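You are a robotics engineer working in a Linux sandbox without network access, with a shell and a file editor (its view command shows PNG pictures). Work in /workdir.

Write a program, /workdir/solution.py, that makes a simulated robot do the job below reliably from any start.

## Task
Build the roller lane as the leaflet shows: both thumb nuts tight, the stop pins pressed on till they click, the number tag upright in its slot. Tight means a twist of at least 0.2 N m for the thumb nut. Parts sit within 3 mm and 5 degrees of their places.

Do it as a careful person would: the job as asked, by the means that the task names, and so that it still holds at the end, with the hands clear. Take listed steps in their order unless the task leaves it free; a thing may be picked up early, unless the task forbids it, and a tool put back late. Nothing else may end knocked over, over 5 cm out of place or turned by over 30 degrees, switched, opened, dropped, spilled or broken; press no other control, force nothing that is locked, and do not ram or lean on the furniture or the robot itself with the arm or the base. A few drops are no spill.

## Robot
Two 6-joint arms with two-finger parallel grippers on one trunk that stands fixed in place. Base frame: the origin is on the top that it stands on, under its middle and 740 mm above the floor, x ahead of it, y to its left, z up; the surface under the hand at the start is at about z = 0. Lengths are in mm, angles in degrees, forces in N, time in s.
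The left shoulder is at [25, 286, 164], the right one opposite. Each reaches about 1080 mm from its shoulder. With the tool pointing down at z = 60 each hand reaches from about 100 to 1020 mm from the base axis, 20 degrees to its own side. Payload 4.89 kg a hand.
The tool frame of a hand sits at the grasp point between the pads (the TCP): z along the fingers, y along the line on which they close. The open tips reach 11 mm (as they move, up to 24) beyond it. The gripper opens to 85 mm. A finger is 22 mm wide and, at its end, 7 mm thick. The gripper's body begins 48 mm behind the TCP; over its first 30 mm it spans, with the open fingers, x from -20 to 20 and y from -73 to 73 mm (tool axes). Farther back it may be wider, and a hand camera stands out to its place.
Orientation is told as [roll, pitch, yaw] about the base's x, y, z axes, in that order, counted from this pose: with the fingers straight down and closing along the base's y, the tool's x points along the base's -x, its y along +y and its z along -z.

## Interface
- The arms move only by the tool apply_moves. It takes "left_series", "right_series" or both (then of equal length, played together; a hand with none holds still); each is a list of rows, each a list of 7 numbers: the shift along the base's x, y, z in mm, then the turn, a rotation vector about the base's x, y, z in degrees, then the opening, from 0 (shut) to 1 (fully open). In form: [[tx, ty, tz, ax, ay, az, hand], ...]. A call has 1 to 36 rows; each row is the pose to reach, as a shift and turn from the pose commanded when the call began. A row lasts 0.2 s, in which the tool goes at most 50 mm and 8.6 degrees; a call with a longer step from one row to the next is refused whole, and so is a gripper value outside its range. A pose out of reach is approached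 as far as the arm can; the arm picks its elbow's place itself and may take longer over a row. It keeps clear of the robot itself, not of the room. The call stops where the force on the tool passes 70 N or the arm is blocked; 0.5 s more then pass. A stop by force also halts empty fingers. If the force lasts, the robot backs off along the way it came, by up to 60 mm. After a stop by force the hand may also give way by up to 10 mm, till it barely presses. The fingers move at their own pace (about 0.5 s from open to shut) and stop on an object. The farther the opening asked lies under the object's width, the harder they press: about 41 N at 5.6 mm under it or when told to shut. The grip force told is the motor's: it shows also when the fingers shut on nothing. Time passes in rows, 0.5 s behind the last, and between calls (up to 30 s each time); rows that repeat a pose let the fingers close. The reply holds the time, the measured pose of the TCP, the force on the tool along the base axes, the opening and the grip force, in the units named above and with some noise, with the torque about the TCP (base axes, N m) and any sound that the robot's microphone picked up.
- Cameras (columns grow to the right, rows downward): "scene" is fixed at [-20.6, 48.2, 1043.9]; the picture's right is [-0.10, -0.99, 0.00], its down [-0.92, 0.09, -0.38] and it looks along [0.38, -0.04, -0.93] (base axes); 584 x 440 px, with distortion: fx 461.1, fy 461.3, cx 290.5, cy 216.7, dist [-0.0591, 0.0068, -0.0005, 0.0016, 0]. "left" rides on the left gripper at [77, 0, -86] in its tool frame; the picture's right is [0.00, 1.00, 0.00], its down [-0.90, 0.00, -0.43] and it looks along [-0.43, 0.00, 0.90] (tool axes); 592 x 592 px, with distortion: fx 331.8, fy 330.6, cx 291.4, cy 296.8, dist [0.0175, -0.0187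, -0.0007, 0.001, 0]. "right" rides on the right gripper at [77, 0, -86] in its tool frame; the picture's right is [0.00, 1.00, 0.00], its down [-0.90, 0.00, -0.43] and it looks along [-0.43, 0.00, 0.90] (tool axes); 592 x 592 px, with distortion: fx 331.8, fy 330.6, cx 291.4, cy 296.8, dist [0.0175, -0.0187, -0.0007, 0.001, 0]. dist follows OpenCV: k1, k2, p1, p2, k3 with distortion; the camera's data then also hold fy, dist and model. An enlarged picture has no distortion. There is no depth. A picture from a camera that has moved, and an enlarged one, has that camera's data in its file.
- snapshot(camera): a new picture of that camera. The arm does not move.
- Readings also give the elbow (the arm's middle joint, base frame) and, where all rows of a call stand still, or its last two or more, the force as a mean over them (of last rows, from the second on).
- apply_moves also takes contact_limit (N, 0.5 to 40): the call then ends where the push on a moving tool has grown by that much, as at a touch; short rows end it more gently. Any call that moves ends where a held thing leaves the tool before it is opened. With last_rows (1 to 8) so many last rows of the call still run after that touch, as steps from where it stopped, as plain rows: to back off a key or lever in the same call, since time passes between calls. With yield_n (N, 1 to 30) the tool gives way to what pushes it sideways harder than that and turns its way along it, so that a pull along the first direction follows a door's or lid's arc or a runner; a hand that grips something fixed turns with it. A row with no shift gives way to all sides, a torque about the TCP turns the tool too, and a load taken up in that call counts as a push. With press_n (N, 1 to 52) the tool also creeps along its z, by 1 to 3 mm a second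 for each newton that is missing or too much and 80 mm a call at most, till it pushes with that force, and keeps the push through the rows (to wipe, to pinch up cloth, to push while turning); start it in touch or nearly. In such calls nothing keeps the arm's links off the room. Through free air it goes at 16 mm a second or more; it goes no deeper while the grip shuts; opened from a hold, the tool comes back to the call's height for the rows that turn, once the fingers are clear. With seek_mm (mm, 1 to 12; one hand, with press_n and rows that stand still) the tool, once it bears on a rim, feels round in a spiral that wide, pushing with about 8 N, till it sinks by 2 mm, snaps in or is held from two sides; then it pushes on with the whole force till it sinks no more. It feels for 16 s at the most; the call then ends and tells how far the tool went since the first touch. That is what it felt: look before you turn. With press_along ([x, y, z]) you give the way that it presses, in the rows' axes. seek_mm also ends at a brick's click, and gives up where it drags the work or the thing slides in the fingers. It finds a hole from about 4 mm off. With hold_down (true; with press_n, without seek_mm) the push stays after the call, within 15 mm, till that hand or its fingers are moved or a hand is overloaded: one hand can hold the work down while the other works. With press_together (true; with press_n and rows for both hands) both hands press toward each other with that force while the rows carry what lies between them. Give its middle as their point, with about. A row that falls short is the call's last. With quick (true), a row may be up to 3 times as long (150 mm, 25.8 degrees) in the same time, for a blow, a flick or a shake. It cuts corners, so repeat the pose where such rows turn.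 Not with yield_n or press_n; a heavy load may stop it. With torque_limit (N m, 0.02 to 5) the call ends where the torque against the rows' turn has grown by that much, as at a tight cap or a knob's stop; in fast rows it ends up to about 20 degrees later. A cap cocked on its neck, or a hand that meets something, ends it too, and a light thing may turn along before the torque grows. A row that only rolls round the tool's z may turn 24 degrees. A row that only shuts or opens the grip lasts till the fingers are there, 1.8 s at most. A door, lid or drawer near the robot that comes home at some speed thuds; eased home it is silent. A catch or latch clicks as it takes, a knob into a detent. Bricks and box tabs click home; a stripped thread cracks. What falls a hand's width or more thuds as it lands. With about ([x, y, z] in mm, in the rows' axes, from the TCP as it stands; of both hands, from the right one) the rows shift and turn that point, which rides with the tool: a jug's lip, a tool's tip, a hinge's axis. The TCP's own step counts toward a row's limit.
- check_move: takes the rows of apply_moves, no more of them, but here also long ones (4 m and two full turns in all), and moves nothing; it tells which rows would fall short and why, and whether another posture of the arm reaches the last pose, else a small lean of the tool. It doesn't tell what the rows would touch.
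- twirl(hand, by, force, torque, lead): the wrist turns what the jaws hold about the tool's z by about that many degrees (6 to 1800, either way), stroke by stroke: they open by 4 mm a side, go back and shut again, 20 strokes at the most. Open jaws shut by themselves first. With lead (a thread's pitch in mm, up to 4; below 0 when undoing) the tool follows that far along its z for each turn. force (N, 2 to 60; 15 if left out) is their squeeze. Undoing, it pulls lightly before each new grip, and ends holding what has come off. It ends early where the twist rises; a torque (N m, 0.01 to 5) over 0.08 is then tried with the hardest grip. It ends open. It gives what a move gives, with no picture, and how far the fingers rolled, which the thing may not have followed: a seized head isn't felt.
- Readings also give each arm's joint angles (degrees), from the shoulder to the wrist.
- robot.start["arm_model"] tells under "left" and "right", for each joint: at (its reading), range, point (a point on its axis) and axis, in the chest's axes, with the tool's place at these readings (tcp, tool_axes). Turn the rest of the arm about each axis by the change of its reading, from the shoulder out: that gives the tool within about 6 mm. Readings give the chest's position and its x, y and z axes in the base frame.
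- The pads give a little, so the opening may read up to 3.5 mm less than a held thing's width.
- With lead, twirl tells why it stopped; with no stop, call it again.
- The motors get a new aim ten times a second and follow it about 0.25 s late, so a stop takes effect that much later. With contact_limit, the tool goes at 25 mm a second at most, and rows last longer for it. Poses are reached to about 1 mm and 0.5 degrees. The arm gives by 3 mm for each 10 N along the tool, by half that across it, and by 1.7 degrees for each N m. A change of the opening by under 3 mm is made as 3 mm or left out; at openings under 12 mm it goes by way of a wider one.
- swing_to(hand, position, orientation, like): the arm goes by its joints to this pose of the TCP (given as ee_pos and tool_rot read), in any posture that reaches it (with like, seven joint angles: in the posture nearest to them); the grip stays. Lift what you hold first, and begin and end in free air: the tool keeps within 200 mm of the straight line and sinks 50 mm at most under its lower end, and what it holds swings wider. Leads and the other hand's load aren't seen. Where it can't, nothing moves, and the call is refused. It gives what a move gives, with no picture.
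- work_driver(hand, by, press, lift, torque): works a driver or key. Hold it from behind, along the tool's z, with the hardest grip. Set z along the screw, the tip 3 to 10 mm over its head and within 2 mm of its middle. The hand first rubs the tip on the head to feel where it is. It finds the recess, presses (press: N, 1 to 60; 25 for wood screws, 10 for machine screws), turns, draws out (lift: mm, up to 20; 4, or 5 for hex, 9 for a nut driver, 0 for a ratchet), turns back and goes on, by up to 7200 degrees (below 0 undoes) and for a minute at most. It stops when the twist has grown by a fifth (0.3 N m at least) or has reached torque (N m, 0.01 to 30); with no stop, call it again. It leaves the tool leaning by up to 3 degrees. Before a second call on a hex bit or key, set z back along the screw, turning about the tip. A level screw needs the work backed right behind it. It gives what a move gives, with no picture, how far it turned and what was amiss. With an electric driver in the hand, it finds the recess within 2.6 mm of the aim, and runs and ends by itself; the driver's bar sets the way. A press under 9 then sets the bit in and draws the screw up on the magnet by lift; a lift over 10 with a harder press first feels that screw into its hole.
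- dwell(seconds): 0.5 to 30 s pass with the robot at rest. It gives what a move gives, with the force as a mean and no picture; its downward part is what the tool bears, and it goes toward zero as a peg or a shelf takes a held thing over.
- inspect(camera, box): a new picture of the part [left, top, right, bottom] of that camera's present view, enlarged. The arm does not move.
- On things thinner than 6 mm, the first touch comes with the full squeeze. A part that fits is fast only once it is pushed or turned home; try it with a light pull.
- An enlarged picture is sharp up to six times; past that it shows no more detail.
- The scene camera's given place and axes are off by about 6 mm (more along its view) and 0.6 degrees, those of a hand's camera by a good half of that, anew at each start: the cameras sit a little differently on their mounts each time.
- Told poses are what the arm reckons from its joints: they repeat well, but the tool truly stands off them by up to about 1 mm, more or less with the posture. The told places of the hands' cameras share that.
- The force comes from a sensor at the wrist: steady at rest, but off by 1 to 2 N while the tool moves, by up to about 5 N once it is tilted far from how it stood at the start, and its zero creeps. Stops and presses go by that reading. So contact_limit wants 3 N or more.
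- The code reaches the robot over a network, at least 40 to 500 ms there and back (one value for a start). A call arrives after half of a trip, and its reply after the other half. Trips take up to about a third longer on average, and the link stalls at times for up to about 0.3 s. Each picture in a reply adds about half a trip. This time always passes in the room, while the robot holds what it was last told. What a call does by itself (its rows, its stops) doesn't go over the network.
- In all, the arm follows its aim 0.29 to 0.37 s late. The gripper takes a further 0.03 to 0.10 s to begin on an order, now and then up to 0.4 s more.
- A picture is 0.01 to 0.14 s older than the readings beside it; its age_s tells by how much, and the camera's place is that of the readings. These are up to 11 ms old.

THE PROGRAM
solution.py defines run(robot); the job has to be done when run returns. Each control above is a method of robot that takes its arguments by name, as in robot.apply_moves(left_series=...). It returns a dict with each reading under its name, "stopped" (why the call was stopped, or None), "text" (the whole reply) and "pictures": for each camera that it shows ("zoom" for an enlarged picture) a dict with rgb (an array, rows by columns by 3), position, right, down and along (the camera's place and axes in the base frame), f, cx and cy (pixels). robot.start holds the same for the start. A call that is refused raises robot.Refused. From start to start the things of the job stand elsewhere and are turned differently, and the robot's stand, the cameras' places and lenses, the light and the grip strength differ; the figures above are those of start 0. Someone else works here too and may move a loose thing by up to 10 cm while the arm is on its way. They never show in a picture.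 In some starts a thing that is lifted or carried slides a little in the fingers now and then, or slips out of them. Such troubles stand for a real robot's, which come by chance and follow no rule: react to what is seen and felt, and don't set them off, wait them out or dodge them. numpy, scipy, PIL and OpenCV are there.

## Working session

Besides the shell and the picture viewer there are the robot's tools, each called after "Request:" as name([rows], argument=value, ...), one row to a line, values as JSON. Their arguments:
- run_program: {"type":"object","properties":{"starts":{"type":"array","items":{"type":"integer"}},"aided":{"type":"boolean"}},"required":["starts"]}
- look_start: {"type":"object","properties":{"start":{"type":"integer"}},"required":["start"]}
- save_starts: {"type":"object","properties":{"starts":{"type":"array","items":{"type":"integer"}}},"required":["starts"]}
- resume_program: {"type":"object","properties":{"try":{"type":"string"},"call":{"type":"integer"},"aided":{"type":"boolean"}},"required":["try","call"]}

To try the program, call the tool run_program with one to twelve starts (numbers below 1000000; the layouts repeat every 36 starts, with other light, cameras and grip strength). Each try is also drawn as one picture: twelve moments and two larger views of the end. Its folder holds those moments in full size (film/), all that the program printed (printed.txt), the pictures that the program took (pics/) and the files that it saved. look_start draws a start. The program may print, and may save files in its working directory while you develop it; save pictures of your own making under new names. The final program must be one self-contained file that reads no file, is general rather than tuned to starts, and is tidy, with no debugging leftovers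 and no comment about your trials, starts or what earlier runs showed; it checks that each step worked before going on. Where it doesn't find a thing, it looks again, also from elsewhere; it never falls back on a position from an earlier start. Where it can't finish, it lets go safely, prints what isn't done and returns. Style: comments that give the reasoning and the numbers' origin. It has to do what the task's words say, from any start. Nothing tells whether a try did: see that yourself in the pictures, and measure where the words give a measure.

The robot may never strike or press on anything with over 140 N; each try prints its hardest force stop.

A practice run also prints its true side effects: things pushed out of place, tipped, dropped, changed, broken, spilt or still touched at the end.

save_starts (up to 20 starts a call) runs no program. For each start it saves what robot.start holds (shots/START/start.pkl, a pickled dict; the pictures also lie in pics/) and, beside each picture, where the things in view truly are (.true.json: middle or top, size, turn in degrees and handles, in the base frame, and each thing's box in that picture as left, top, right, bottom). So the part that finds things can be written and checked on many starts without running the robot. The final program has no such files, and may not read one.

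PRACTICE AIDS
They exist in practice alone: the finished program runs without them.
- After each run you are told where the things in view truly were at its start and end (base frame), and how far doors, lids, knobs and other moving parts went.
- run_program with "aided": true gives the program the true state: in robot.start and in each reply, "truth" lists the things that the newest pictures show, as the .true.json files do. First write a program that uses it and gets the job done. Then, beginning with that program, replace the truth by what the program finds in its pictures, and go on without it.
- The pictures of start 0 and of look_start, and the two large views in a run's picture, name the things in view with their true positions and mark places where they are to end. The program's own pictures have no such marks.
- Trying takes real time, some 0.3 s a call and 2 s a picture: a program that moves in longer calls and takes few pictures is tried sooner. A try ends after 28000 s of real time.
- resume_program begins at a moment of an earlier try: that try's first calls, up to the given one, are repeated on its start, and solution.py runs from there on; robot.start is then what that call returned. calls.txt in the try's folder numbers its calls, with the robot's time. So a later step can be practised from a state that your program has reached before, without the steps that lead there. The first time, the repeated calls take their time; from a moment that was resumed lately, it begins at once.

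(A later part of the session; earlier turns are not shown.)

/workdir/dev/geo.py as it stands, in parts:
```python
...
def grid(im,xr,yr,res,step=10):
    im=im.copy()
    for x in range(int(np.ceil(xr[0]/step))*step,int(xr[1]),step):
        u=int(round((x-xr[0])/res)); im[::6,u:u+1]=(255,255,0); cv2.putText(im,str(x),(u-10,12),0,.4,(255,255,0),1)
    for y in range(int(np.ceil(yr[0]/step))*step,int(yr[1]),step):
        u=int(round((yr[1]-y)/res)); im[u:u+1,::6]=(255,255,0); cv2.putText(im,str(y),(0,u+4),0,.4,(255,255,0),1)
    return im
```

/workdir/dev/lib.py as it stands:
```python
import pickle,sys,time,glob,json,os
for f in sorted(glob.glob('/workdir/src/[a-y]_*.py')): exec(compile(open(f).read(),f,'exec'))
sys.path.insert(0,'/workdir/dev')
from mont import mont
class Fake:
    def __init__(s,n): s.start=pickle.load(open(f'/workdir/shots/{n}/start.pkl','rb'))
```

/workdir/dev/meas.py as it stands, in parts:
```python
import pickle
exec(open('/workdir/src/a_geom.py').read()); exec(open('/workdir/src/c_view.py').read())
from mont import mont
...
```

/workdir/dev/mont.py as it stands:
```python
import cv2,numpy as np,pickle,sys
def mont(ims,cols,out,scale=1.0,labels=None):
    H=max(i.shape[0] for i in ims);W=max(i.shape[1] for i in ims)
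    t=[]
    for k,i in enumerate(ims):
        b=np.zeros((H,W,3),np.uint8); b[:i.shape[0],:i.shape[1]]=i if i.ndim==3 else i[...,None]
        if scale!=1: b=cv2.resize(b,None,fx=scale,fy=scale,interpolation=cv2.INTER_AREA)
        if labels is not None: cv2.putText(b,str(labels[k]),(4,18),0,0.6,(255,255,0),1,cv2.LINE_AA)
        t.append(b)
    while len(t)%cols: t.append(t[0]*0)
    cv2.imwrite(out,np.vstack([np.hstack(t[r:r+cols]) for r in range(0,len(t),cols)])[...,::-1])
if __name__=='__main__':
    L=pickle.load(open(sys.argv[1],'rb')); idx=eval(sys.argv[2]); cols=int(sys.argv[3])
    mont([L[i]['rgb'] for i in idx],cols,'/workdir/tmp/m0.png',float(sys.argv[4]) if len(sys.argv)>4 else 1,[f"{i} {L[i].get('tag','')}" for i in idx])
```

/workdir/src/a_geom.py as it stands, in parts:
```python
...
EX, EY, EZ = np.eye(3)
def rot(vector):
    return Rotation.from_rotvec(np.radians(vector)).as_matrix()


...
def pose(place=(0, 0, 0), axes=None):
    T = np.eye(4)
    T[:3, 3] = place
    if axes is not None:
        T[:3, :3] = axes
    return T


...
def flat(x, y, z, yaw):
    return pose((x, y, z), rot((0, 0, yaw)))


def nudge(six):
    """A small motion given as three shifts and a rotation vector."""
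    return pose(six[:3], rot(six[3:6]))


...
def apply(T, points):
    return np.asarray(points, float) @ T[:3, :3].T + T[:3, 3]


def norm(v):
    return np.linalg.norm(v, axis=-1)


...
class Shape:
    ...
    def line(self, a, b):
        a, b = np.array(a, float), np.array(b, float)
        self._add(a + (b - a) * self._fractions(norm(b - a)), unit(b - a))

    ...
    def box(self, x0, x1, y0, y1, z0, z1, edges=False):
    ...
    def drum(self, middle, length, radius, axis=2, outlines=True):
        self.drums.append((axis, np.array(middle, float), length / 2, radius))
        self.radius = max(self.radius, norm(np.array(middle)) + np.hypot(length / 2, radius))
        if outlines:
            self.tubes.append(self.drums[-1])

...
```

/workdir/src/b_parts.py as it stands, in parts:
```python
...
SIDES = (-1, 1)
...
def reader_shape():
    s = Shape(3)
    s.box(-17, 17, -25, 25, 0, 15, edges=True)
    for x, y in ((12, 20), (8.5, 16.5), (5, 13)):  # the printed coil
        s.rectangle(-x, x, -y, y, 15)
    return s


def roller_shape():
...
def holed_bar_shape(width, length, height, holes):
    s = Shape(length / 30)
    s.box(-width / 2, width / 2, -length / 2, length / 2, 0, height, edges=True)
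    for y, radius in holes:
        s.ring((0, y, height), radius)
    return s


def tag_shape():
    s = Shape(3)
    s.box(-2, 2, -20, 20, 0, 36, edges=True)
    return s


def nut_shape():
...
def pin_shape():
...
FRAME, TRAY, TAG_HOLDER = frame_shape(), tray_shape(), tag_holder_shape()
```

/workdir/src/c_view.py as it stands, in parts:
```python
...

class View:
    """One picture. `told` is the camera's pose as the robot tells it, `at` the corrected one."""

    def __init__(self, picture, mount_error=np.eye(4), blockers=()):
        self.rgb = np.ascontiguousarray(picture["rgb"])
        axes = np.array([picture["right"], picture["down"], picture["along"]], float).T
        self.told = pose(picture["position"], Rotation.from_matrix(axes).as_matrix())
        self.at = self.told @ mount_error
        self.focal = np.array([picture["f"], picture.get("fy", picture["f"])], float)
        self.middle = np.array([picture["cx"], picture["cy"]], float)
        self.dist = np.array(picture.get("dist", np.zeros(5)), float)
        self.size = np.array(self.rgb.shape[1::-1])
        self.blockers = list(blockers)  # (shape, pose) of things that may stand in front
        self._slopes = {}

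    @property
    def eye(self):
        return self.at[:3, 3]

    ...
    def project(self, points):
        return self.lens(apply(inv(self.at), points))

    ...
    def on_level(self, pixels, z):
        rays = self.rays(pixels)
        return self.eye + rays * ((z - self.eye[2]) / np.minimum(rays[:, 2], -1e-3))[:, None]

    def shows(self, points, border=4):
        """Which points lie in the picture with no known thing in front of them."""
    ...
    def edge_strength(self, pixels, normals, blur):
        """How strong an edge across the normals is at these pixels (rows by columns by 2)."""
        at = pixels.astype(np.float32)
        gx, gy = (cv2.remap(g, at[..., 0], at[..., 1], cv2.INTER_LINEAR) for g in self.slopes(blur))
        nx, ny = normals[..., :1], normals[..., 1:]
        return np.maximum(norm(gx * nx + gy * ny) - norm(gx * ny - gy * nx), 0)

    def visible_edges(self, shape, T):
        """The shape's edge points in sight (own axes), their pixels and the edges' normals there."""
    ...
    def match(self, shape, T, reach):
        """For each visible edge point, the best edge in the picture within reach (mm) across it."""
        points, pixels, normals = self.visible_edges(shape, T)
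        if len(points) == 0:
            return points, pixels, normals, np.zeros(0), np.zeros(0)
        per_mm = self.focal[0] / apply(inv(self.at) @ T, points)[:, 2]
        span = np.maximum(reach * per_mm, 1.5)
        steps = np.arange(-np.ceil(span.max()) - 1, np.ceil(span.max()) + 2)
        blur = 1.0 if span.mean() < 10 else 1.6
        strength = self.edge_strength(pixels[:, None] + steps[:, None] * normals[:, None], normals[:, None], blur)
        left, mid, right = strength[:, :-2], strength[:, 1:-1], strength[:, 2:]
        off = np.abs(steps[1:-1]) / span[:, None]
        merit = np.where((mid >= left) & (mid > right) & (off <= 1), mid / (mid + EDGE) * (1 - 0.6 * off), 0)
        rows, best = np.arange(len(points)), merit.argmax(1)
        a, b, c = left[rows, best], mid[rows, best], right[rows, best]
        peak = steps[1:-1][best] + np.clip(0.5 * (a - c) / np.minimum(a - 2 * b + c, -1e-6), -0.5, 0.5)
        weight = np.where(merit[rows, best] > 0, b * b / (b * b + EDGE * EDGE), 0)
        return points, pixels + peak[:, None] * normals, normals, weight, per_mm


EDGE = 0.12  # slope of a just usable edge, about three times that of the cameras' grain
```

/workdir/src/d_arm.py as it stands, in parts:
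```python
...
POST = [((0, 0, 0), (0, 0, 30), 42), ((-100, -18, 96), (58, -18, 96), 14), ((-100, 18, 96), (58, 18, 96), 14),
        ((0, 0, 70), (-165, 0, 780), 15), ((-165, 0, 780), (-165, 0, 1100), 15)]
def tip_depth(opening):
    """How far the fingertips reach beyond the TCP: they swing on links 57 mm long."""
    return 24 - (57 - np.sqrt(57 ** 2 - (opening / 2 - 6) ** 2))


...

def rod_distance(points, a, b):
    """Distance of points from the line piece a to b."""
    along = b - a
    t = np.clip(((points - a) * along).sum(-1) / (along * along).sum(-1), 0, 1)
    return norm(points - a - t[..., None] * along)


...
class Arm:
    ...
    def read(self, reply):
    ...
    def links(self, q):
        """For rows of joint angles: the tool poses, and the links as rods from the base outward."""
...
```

View /workdir/tmp/m0.png

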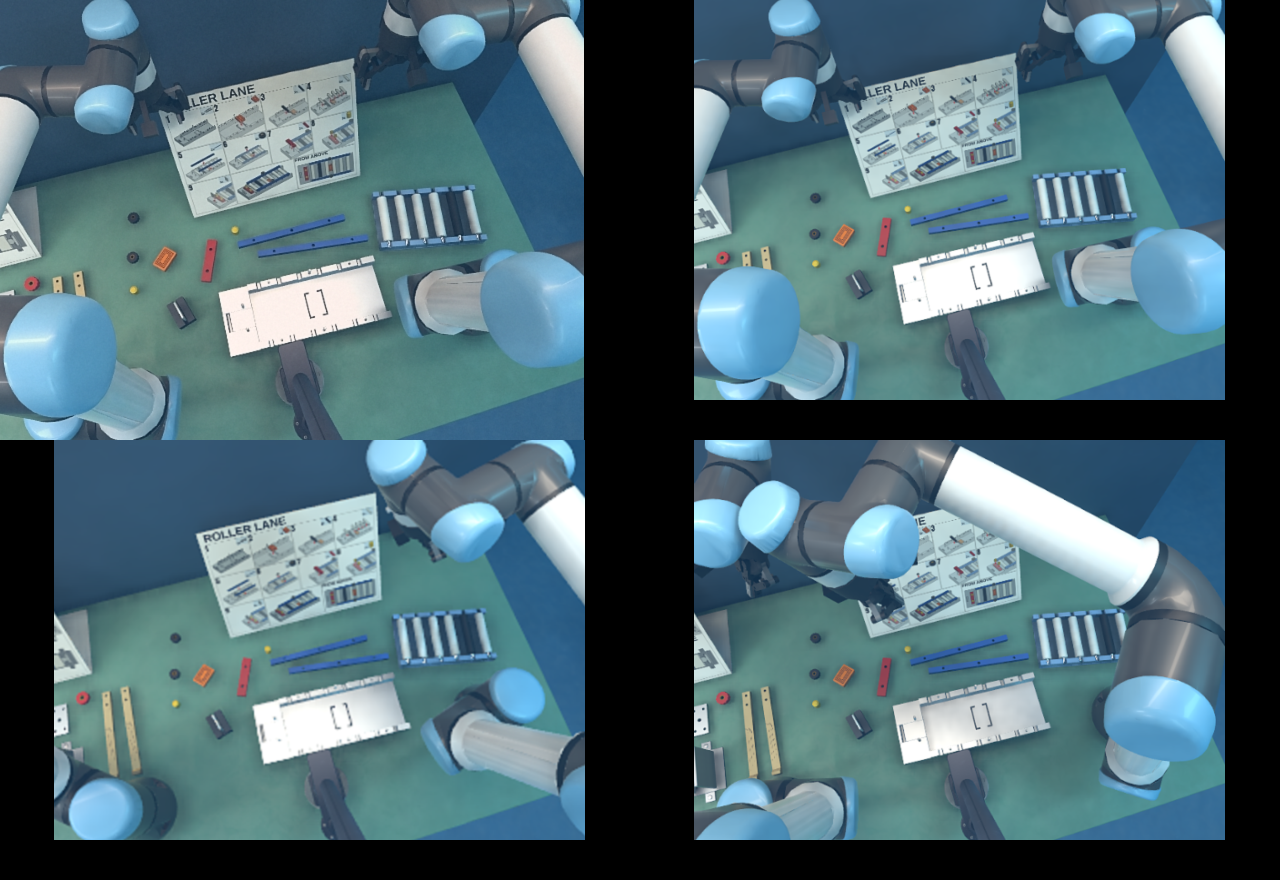

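```bash
cd /workdir; cat > dev/t2.py <<'E'
exec(open('/workdir/dev/lib.py').read())
S=[0,1,2,3,4,5,8,9,11,18,32]
ims=[];lab=[]
for s in S:
    L=pickle.load(open(f'/workdir/runs/012_start{s}/log.pkl','rb'))
    ims.append(L[int(sys.argv[1])]['rgb'][:400]); lab.append(s)
mont(ims,3,'/workdir/tmp/m0.png',1,lab)
E
python3 dev/t2.py 4
```

```text
(no output)
```

View /workdir/tmp/m0.png

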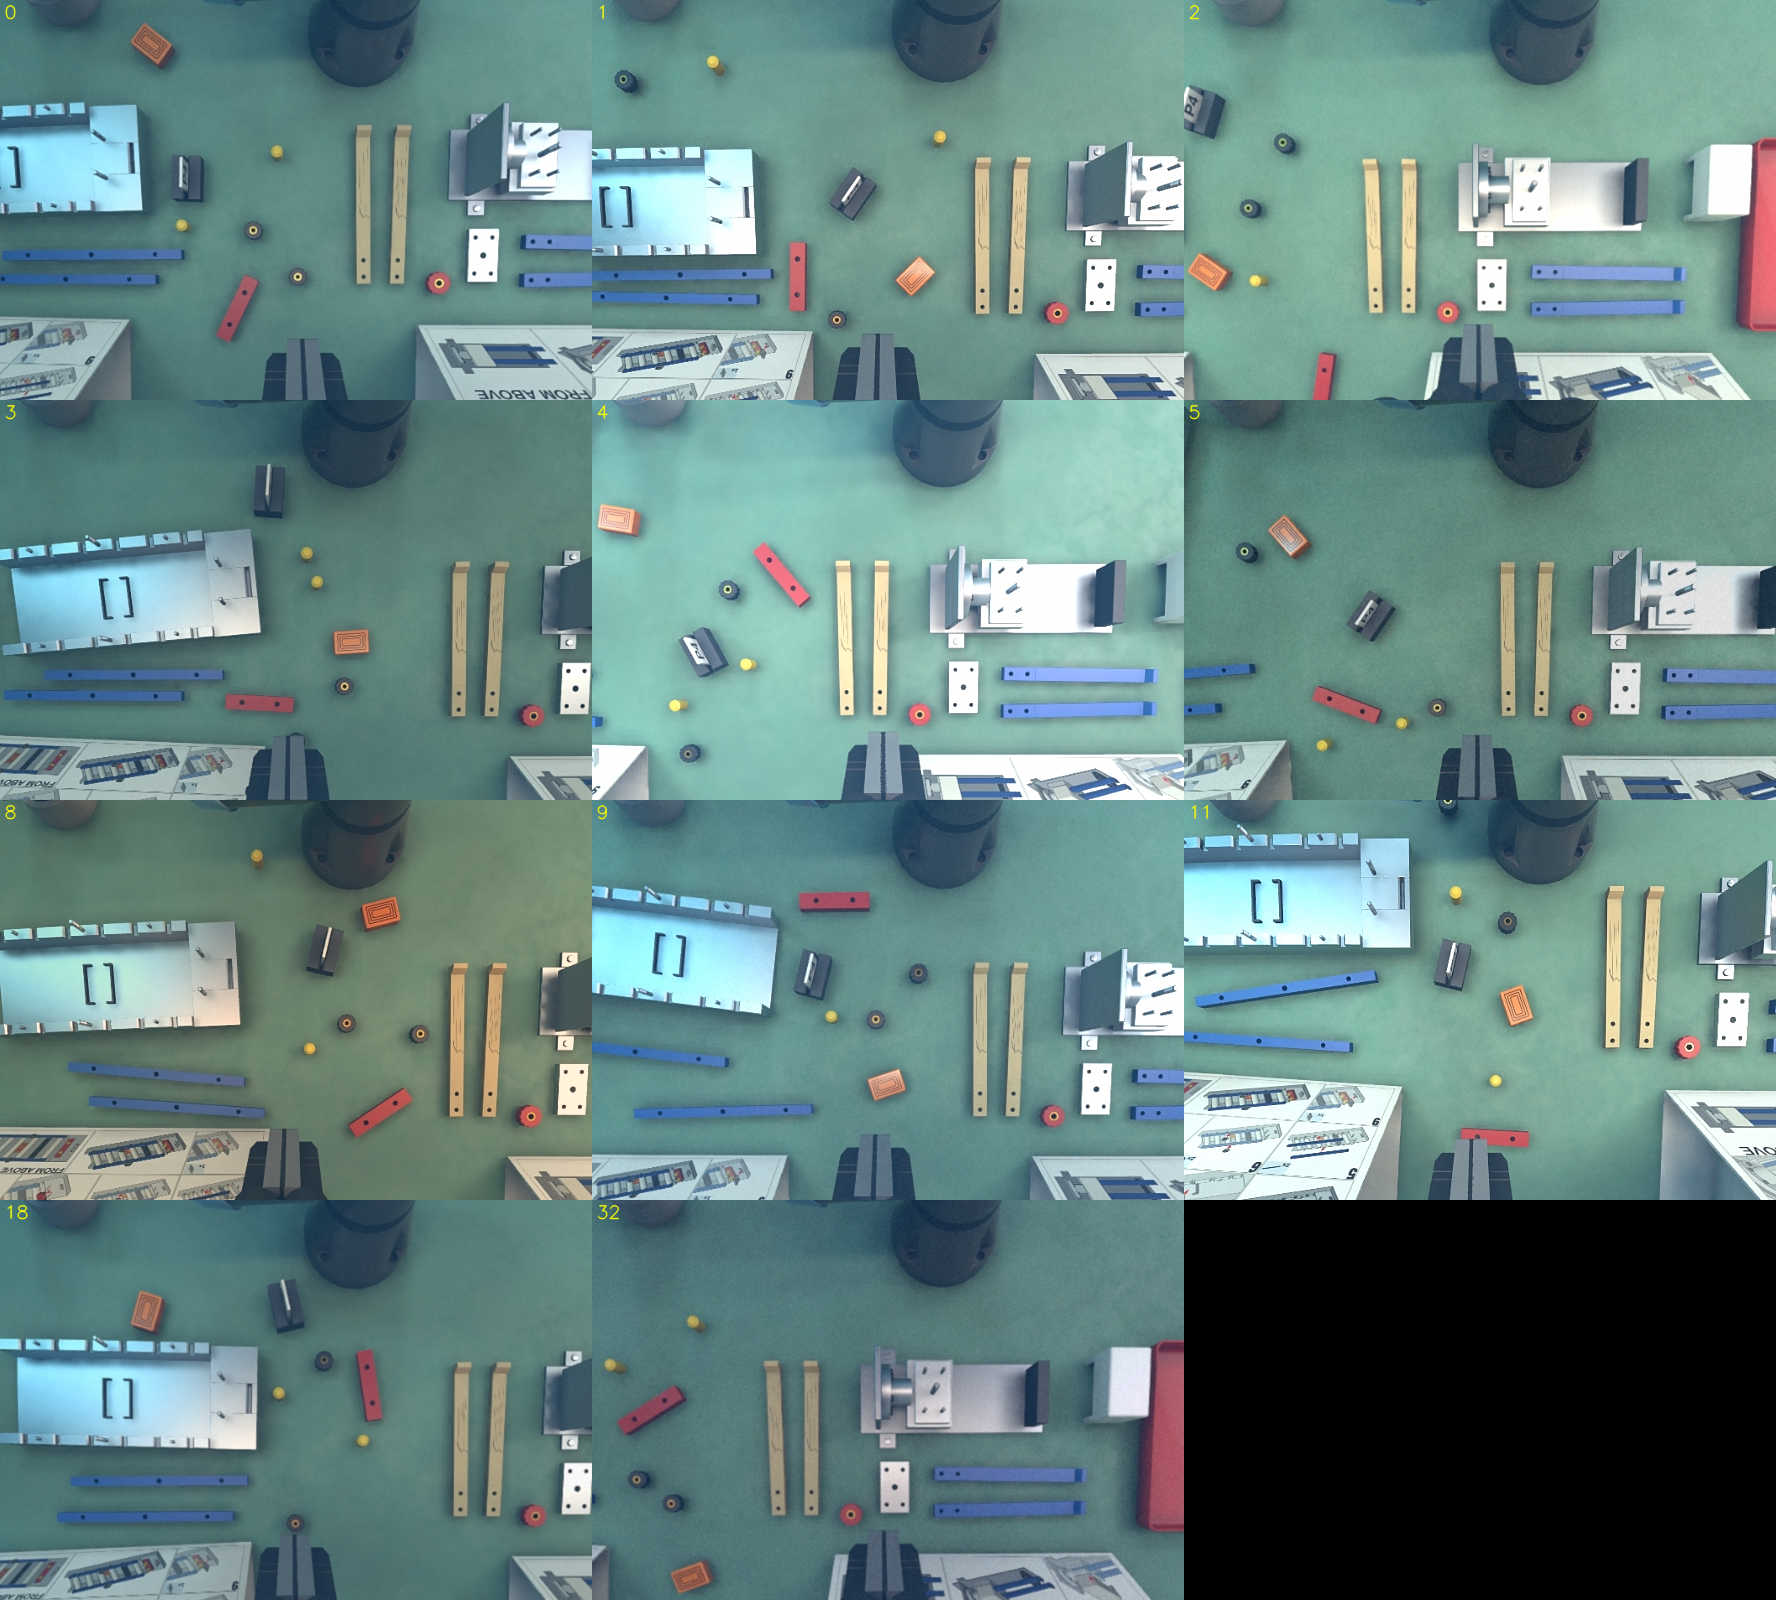

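```bash
cd /workdir; cat >> dev/lib.py <<'E'
def truth_of(s):
    """all true things of a layout, merged from the saved shots and aided surveys"""
    out=[]
    def add(ts):
        for t in ts:
            if not any(o['name']==t['name'] and norm(np.array(o['centre'])-t['centre'])<6 for o in out): out.append(t)
    for f in glob.glob(f'/workdir/shots/{s%36}/pics/*.true.json'): add(json.load(open(f))['things'])
    for f in glob.glob(f'/workdir/runs/01[2-4]_start{s}/log.pkl'):
        for p in pickle.load(open(f,'rb')): add(p['truth'] or [])
    return out
E
cat > dev/t3.py <<'E'
exec(open('/workdir/dev/lib.py').read())
import matplotlib; matplotlib.use('Agg'); import matplotlib.pyplot as plt
S=[0,1,2,3,4,5,8,9,11,18,32]
D={}
def matref(rgb):
    p=np.log(cv2.blur(rgb[:330],(5,5))[::4,::4].reshape(-1,3)+5.)
    g=p[:,1]-0.3*p[:,0]-0.7*p[:,2]
    return np.median(p[g>np.percentile(g,70)],0)
for s in S:
    L=pickle.load(open(f'/workdir/runs/012_start{s}/log.pkl','rb')); T=truth_of(s)
    for p in L:
        v=View(p); m=matref(v.rgb); lg=np.log(cv2.blur(v.rgb,(2,2))+5.)-m
        D.setdefault('ref',[]).append(np.exp(m))
        for t in T:
            c=np.array(t['centre'],float); n=t['name']
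            off={'leaflet':None,'number tag':None,'tag holder':(0,18,10),'thumb nut':(0,9,4),'roller holder':(0,64,14),'lane frame':(-30,30,-26),'guide rail':(45,0,5),'stop bar':(0,0,6),'tag reader':(0,0,7),'stop pin':(0,0,5)}.get(n,(0,0,5))
            if off is None: continue
            P=apply(flat(*c,t['yaw']),off); px=v.project(P[None])[0]
            if not(5<px[0]<587 and 5<px[1]<320): continue
            if np.hypot(c[0]-60,abs(c[1])-420)<260 and n not in('x',): continue
            D.setdefault(n,[]).append(lg[int(px[1]+.5),int(px[0]+.5)])
        D.setdefault('any',[]).extend(lg[10:320:23,10::23].reshape(-1,3))
print(np.percentile(D.pop('ref'),[0,10,50,90,100],axis=0).round())
fig,ax=plt.subplots(1,2,figsize=(18,9))
for n in sorted(D,key=lambda n:n!='any'):
    d=np.array(D[n]); kw=dict(s=1,c='0.6') if n=='any' else dict(s=12,label=n)
    ax[0].scatter(d[:,0]-d[:,1],d[:,2]-d[:,1],**kw); ax[1].scatter(d[:,1]-(d[:,0]+d[:,2])/2,d[:,1],**kw)
ax[0].legend(); ax[0].grid(); ax[1].grid(); plt.tight_layout(); plt.savefig('/workdir/tmp/m0.png',dpi=90)
E
python3 dev/t3.py
```

```text
Traceback (most recent call last):
  File "/workdir/dev/t3.py", line 2, in <module>
    import matplotlib; matplotlib.use('Agg'); import matplotlib.pyplot as plt
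    ^^^^^^^^^^^^^^^^^
ModuleNotFoundError: No module named 'matplotlib'
```

```bash
cd /workdir; python3 - <<'E'
s=open('dev/t3.py').read()
s=s.replace("import matplotlib; matplotlib.use('Agg'); import matplotlib.pyplot as plt\n","")
s=s[:s.index('fig,ax')]+'''
im=np.full((800,1600,3),255,np.uint8)
C={'any':(190,190,190),'tag reader':(255,140,0),'stop pin':(200,200,0),'stop bar':(255,0,0),'guide rail':(0,0,255),'thumb nut':(0,0,0),'brake roller':(120,0,120),'tag holder':(90,50,0),'lane roller':(0,200,200),'roller holder':(100,150,255),'lane frame':(0,160,0)}
for k in np.arange(-1.5,1.6,.5):
    for o in (0,800):
        cv2.line(im,(int(o+400+k*260),0),(int(o+400+k*260),800),(220,220,220)); cv2.line(im,(o,int(400-k*260)),(o+800,int(400-k*260)),(220,220,220))
for i,n in enumerate(C):
    if n not in D: continue
    d=np.array(D[n]); cv2.putText(im,n,(10,20+20*i),0,.6,C[n],2)
    for r,g,b in d:
        for x,y in ((400+(r-g)*260,400-(b-g)*260),(1200+(g-.3*r-.7*b)*260,400-g*260)): cv2.circle(im,(int(x),int(y)),0 if n=='any' else 2,C[n],-1)
cv2.imwrite('/workdir/tmp/m0.png',im[...,::-1])
'''
open('dev/t3.py','w').write(s)
E
python3 dev/t3.py
```

```text
[[ 70. 105. 100.]
 [ 80. 127. 120.]
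 [ 97. 145. 138.]
 [124. 168. 161.]
 [150. 205. 193.]]
```

View /workdir/tmp/m0.png

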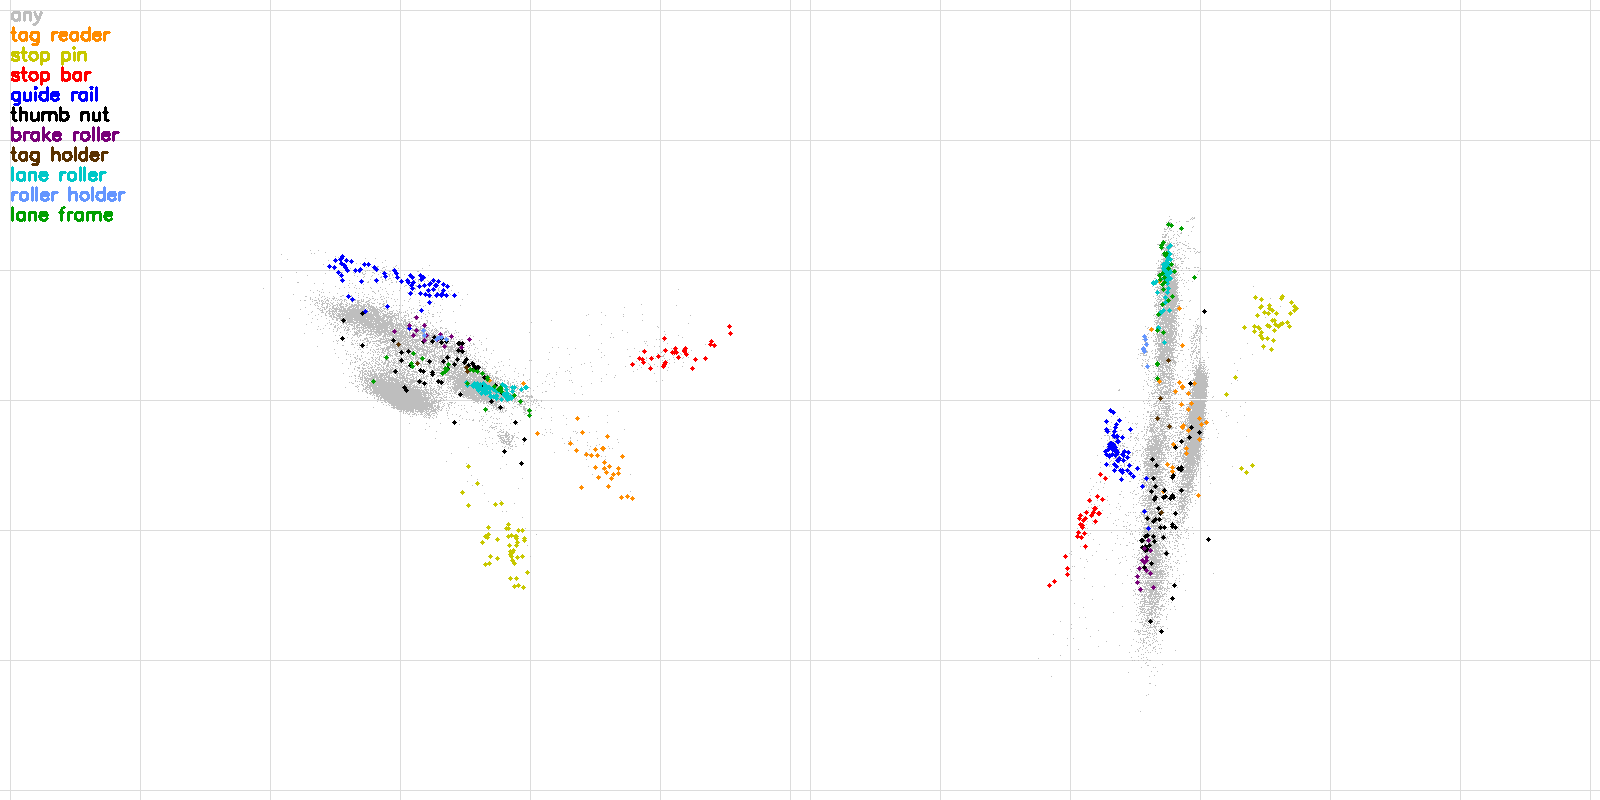

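```bash
cd /workdir; cat >> src/b_parts.py <<'E'


class Kind:
    """A kind of thing: its shape, and its look from above (colour, size, height of that look)."""

    def __init__(self, name, shape, colour, size, level, rest=0.0):
        self.name, self.shape, self.colour, self.size, self.level = name, shape, colour, size, level
        self.rest = rest  # the height of its origin when it lies on the table
        self.round = size[0] == size[1]


LANE = Kind("frame", FRAME, "solid", (355, 142), 20)
ROLLER_TRAY = Kind("roller tray", TRAY, "solid", (250, 142), 20)
HOLDER = Kind("tag holder", TAG_HOLDER, "black", (60, 40), 12)
READER = Kind("tag reader", reader_shape(), "orange", (34, 50), 10)
BRAKE = Kind("brake roller", roller_shape(), "black", (22, 110), 11, rest=11)
ROLLER = Kind("lane roller", BRAKE.shape, "white", (22, 110), 11, rest=11)
RAIL = Kind("guide rail", holed_bar_shape(14, 260, 14, ((-92, 3.3), (0, 3.7), (92, 3.3))), "blue", (14, 260), 9)
NUT = Kind("thumb nut", nut_shape(), "black", (26, 26), 10)
BAR = Kind("stop bar", holed_bar_shape(22, 100, 12, ((-26, 3.7), (26, 3.7))), "red", (22, 100), 8)
PIN = Kind("stop pin", pin_shape(), "yellow", (16, 16), 12)
TAG = Kind("number tag", tag_shape(), "white", (4, 40), 20)
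E
python3 - <<'E'
p='/workdir/src/c_view.py'; s=open(p).read()
s=s.replace('''

EDGE = 0.12  # slope of a just usable edge, about three times that of the cameras' grain
''','''
    def misses(self, match, T):
        """How far (mm) the matched edges lie from those of the shape at pose T."""
        points, pixels, normals, _, per_mm = match
        return ((self.project(apply(T, points)) - pixels) * normals).sum(1) / per_mm

    def colours(self):
        """For each colour of the kit, how well each pixel fits it, from 0 to 1.

        Logarithms less those of the mat cancel the light and the camera's cast. In `green` the mat
        then lies at 0, greys near -0.14, blue at -0.33, red at -0.45 and yellow at 0.3; in `red`
        greys lie at 0.3, orange at 0.7 and red at 1.1."""
        if self._colours is None:
            r, g, b = cv2.split(log_colours(self.rgb) - self.mat)
            green, red = g - 0.3 * r - 0.7 * b, r - g
            mat = ramp(green, -0.1, -0.06) * ramp(green, 0.12, 0.08) * ramp(red, 0.24, 0.16) * ramp(g, -0.8, -0.6)
            grey = (1 - mat) * ramp(green, -0.32, -0.26) * ramp(green, 0.1, 0.05) * ramp(red, 0.6, 0.5)
            self._colours = {
                "mat": mat, "solid": 1 - mat,
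                "black": grey * ramp(g, -0.05, -0.25), "white": grey * ramp(g, -0.05, 0.2),
                "yellow": ramp(green, 0.07, 0.15) * ramp(red, 0.05, 0.15),
                "orange": ramp(red, 0.42, 0.55) * ramp(green, -0.34, -0.26) * ramp(green, 0.14, 0.06),
                "red": ramp(red, 0.5, 0.7) * ramp(green, -0.2, -0.3),
                "blue": ramp(green, -0.2, -0.27) * ramp(red, 0.5, 0.35)}
        return self._colours

    def lookup(self, colour, points):
        """The colour's share at points (rows by columns by 3), and whether the robot lets them be seen."""
        if self._clear is None:
            pixels = np.stack(np.meshgrid(*(np.arange(2.0, n, 4) for n in self.size)), -1)
            clear = self.shows(self.on_level(pixels.reshape(-1, 2), 0), 0).reshape(pixels.shape[:2])
            self._clear = cv2.resize(cv2.erode(clear.astype(np.float32), None), tuple(self.size))
        at = self.project(points).astype(np.float32)
        return [cv2.remap(image, at, None, cv2.INTER_LINEAR) for image in (self.colours()[colour], self._clear)]


def ramp(x, zero, one):
    return np.clip((x - zero) / (one - zero), 0, 1)


def log_colours(rgb):
    return np.log(cv2.GaussianBlur(rgb.astype(np.float32), (0, 0), 0.8) + 5)


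def mat_colour(views):
    """The mat is the greenest third of what these overviews show above the fingers."""
    pixels = np.vstack([log_colours(v.rgb)[:v.size[1] // 2:4, ::4].reshape(-1, 3) for v in views])
    green = pixels @ (-0.3, 1, -0.7)
    return np.median(pixels[green > np.percentile(green, 70)], 0)


def search(views, shape, T, spans, steps):
    """The pose, on a grid of small motions from T, at which the shape's edges are strongest."""
    grid = np.array(list(itertools.product(*(np.arange(-s, s + 1e-6, d) for s, d in zip(spans, steps)))))
    turns = Rotation.from_rotvec(np.radians(grid[:, 3:])).as_matrix()
    score, count = np.zeros(len(grid)), 1
    for view in views:
        points, _, normals = view.visible_edges(shape, T)
        every = len(points) // 200 + 1
        points, normals = points[::every], normals[::every]
        if len(points):
            moved = apply(T, np.einsum("nij,kj->nki", turns, points) + grid[:, None, :3])
            blur = np.clip(round(0.6 * steps[0] * view.focal[0] / norm(view.eye - T[:3, 3])), 1, 4)
            strength = view.edge_strength(view.project(moved), normals[None], blur)
            score += (strength / (strength + 2 * EDGE)).sum(1)
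            count += len(points)
    # Of two poses that fit about as well, the nearer one wins.
    score *= (1 - 0.1 * (np.abs(grid) / np.maximum(spans, 1e-6)).max(1)) / count
    return T @ nudge(grid[score.argmax()]), score.max()


def settle(misses, weights, guess, spread, scale):
    """Robust least squares for values that are expected within their spread of zero."""
    spread = np.array(spread, float)
    for _ in range(3):
        miss = misses(guess)
        slopes = np.array([(misses(guess + 0.01 * e) - miss) / 0.01 if s else 0 * miss
                           for e, s in zip(np.eye(len(guess)), spread)]).T * spread
        # Edge errors come in runs, so all points together count as 20 that are good to 0.25 mm.
        w = weights / (1 + (miss / scale) ** 2) * 20 / 0.25 ** 2 / max(weights.sum(), 20)
        normal = slopes.T @ (w[:, None] * slopes) + np.eye(len(guess))
        guess = guess - spread * np.linalg.solve(normal, slopes.T @ (w * miss) + guess / np.maximum(spread, 1e-9))
    return guess


def fit(views, shape, T, spread, reaches=(3, 2, 1.2, 0.8)):
    """The pose near T that puts the shape's edges on those in the pictures, and the share that fit."""
    six = np.zeros(6)
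    for reach in reaches:
        matches = [view.match(shape, T @ nudge(six), reach) for view in views]
        weights = np.concatenate([m[3] for m in matches])

        def misses(six):
            return np.concatenate([view.misses(m, T @ nudge(six)) for view, m in zip(views, matches)])

        if len(weights) < 12:
            return T, 0.0
        six = settle(misses, weights, six, spread, reach / 3)
    allowed = np.maximum(0.5, 0.8 / np.concatenate([m[4] for m in matches]))
    return T @ nudge(six), float(np.mean(weights * (np.abs(misses(six)) < allowed)))


def overhead(views, colour, points):
    """The colour's share at points, summed over the views, and how many views show each point."""
    looks = [view.lookup(colour, points) for view in views]
    return sum(share * seen for share, seen in looks), sum(seen for _, seen in looks)


def spot(views, colour, size, level, near, radius, count=1, on_mat=True):
    """Patches of this colour and size, seen from above: [(score, x, y, yaw)], the best first.

    A patch scores by its colour inside, times the mat (or any other colour) in a band around it."""
    cell = 2.0 if max(size) < 120 else 3.0
    half = np.array(size) / 2
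    reach = norm(half) + 18
    xs = np.arange(max(near[0] - radius, -40) - reach, min(near[0] + radius, 720) + reach, cell)
    ys = np.arange(near[1] - radius - reach, near[1] + radius + reach, cell)
    points = np.stack(np.meshgrid(xs, ys, [level], indexing="ij"), -1)[:, :, 0]
    inner, seen = overhead(views, colour, points)
    outer = overhead(views, "mat", points)[0] if on_mat else seen - inner
    inner, outer, seen = (m / np.maximum(seen, 1) for m in (inner, outer, seen))
    steps = np.arange(-round(reach / cell), round(reach / cell) + 1) * cell
    offsets = np.stack(np.meshgrid(steps, steps, indexing="ij"), -1)
    best, best_yaw = np.zeros(seen.shape), np.zeros(seen.shape)
    for yaw in [0] if size[0] == size[1] else np.arange(0, 180, min(10, 700 / max(size))):
        local = offsets @ rot((0, 0, yaw))[:2, :2]
        out = norm(local) - half[0] if size[0] == size[1] else (np.abs(local) - half).max(-1)
        score = 1.0
        for image, zone in ((inner, out < 0), (outer, (out > 4) & (out < 14))):
            kernel = zone.astype(np.float32) / zone.sum()
            # What no view shows counts neither way, as long as it is a small part.
            score = score * cv2.filter2D(image, -1, kernel) / np.maximum(cv2.filter2D(seen, -1, kernel), 0.7)
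        best_yaw[score > best] = yaw
        best = np.maximum(best, score)
    best[norm(points[..., :2] - near[:2]) > radius] = 0
    found = []
    for _ in range(count):
        i, j = np.unravel_index(best.argmax(), best.shape)
        found.append((best[i, j], xs[i], ys[j], best_yaw[i, j]))
        local = (points[..., :2] - (xs[i], ys[j])) @ rot((0, 0, best_yaw[i, j]))[:2, :2]
        best[(np.abs(local) < half + min(half)).all(-1)] = 0
    return found
''')
s=s.replace('''class View:
    """One picture. `told` is the camera's pose as the robot tells it, `at` the corrected one."""

    def __init__(self, picture, mount_error=np.eye(4), blockers=()):
''','''EDGE = 0.12  # slope of a just usable edge, about three times that of the cameras' grain


class View:
    """One picture. `told` is the camera's pose as the robot tells it, `at` the corrected one."""

    def __init__(self, picture, mount_error=np.eye(4), blockers=(), mat=None):
''')
s=s.replace('''        self._slopes = {}
''','''        self.mat = mat  # the mat's colour in this camera
        self._slopes, self._colours, self._clear = {}, None, None
''')
s=s.replace("return points, pixels, normals, np.zeros(0), np.zeros(0)","return points, pixels, normals, np.zeros(0), np.ones(0)")
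open(p,'w').write(s)
p='/workdir/src/d_arm.py'; s=open(p).read()
s=s.replace('''def rod_distance(''','''def hand_shape(opening):
    """The gripper as boxes in tool axes, for what it hides from its own camera."""
    w, tip = opening / 2, tip_depth(opening)
    s = Shape(1)
    s.box(-30, 30, -42, 42, -150, -50)
    for g in SIDES:
        s.box(-11, 11, g * w, g * (w + 7), tip - 38, tip)
        s.box(-12, 12, g * (w + 6), g * (w + 15), tip - 45, tip - 5)
        s.box(-19, 19, g * min(w, 8), g * (w + 16), -60, tip - 41)
        s.box(-15, 15, g * (w + 5), g * (w + 34), tip - 62, tip - 37)
        s.box(-15, 15, g * 30, g * 75, -95, tip - 50)
    return s


def rod_shape(a, b, radius):
    """A rod as a shape and its pose, a little thicker than it is."""
    a, b = np.ravel(a).astype(float), np.ravel(b).astype(float)
    s = Shape(1)
    s.drum((0, 0, 0), norm(b - a) + 1.5 * radius, radius + 8, outlines=False)
    return s, pose((a + b) / 2, Rotation.align_vectors([b - a], [EZ])[0].as_matrix())


def rod_distance(''')
open(p,'w').write(s)
E
cat >> dev/lib.py <<'E'
def survey_views(s,run='012'):
    rb=Fake(s%36); L,R=Arm(rb,'left'),Arm(rb,'right')
    log=pickle.load(open(f'/workdir/runs/{run}_start{s}/log.pkl','rb')); V=[]
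    for p in log:
        rods=POST+L.links(p['q'][0])[1]+R.links(p['q'][1])[1]
        v=View(p,blockers=[(hand_shape(p['opening']),p['tool'])]+[rod_shape(*r) for r in rods]); v.hand=p['hand']; V.append(v)
    for h in('left','right'):
        m=mat_colour([v for v in V if v.hand==h])
        for v in V:
            if v.hand==h: v.mat=m
    return V
def paint(v):
    c=v.colours(); v.lookup('mat',np.zeros((1,1,3)))
    pal={'mat':(0,120,0),'black':(60,0,60),'white':(255,255,255),'yellow':(255,255,0),'orange':(255,140,0),'red':(255,0,0),'blue':(0,0,255)}
    im=sum(c[k][...,None]*np.array(p) for k,p in pal.items())+np.clip(1-sum(c[k] for k in pal),0,1)[...,None]*128
    return np.where(v._clear[...,None]>.5,np.clip(im,0,255),v.rgb).astype(np.uint8)
E
cat > dev/t4.py <<'E'
exec(open('/workdir/dev/lib.py').read())
ims=[]
for s,ks in ((32,(1,2,4)),(4,(0,2,4)),(8,(2,5,6))):
    V=survey_views(s); ims+=[paint(V[k])[:460] for k in ks]
mont(ims,3,'/workdir/tmp/m0.png',1)
E
python3 dev/t4.py
```

```text
(no output)
```

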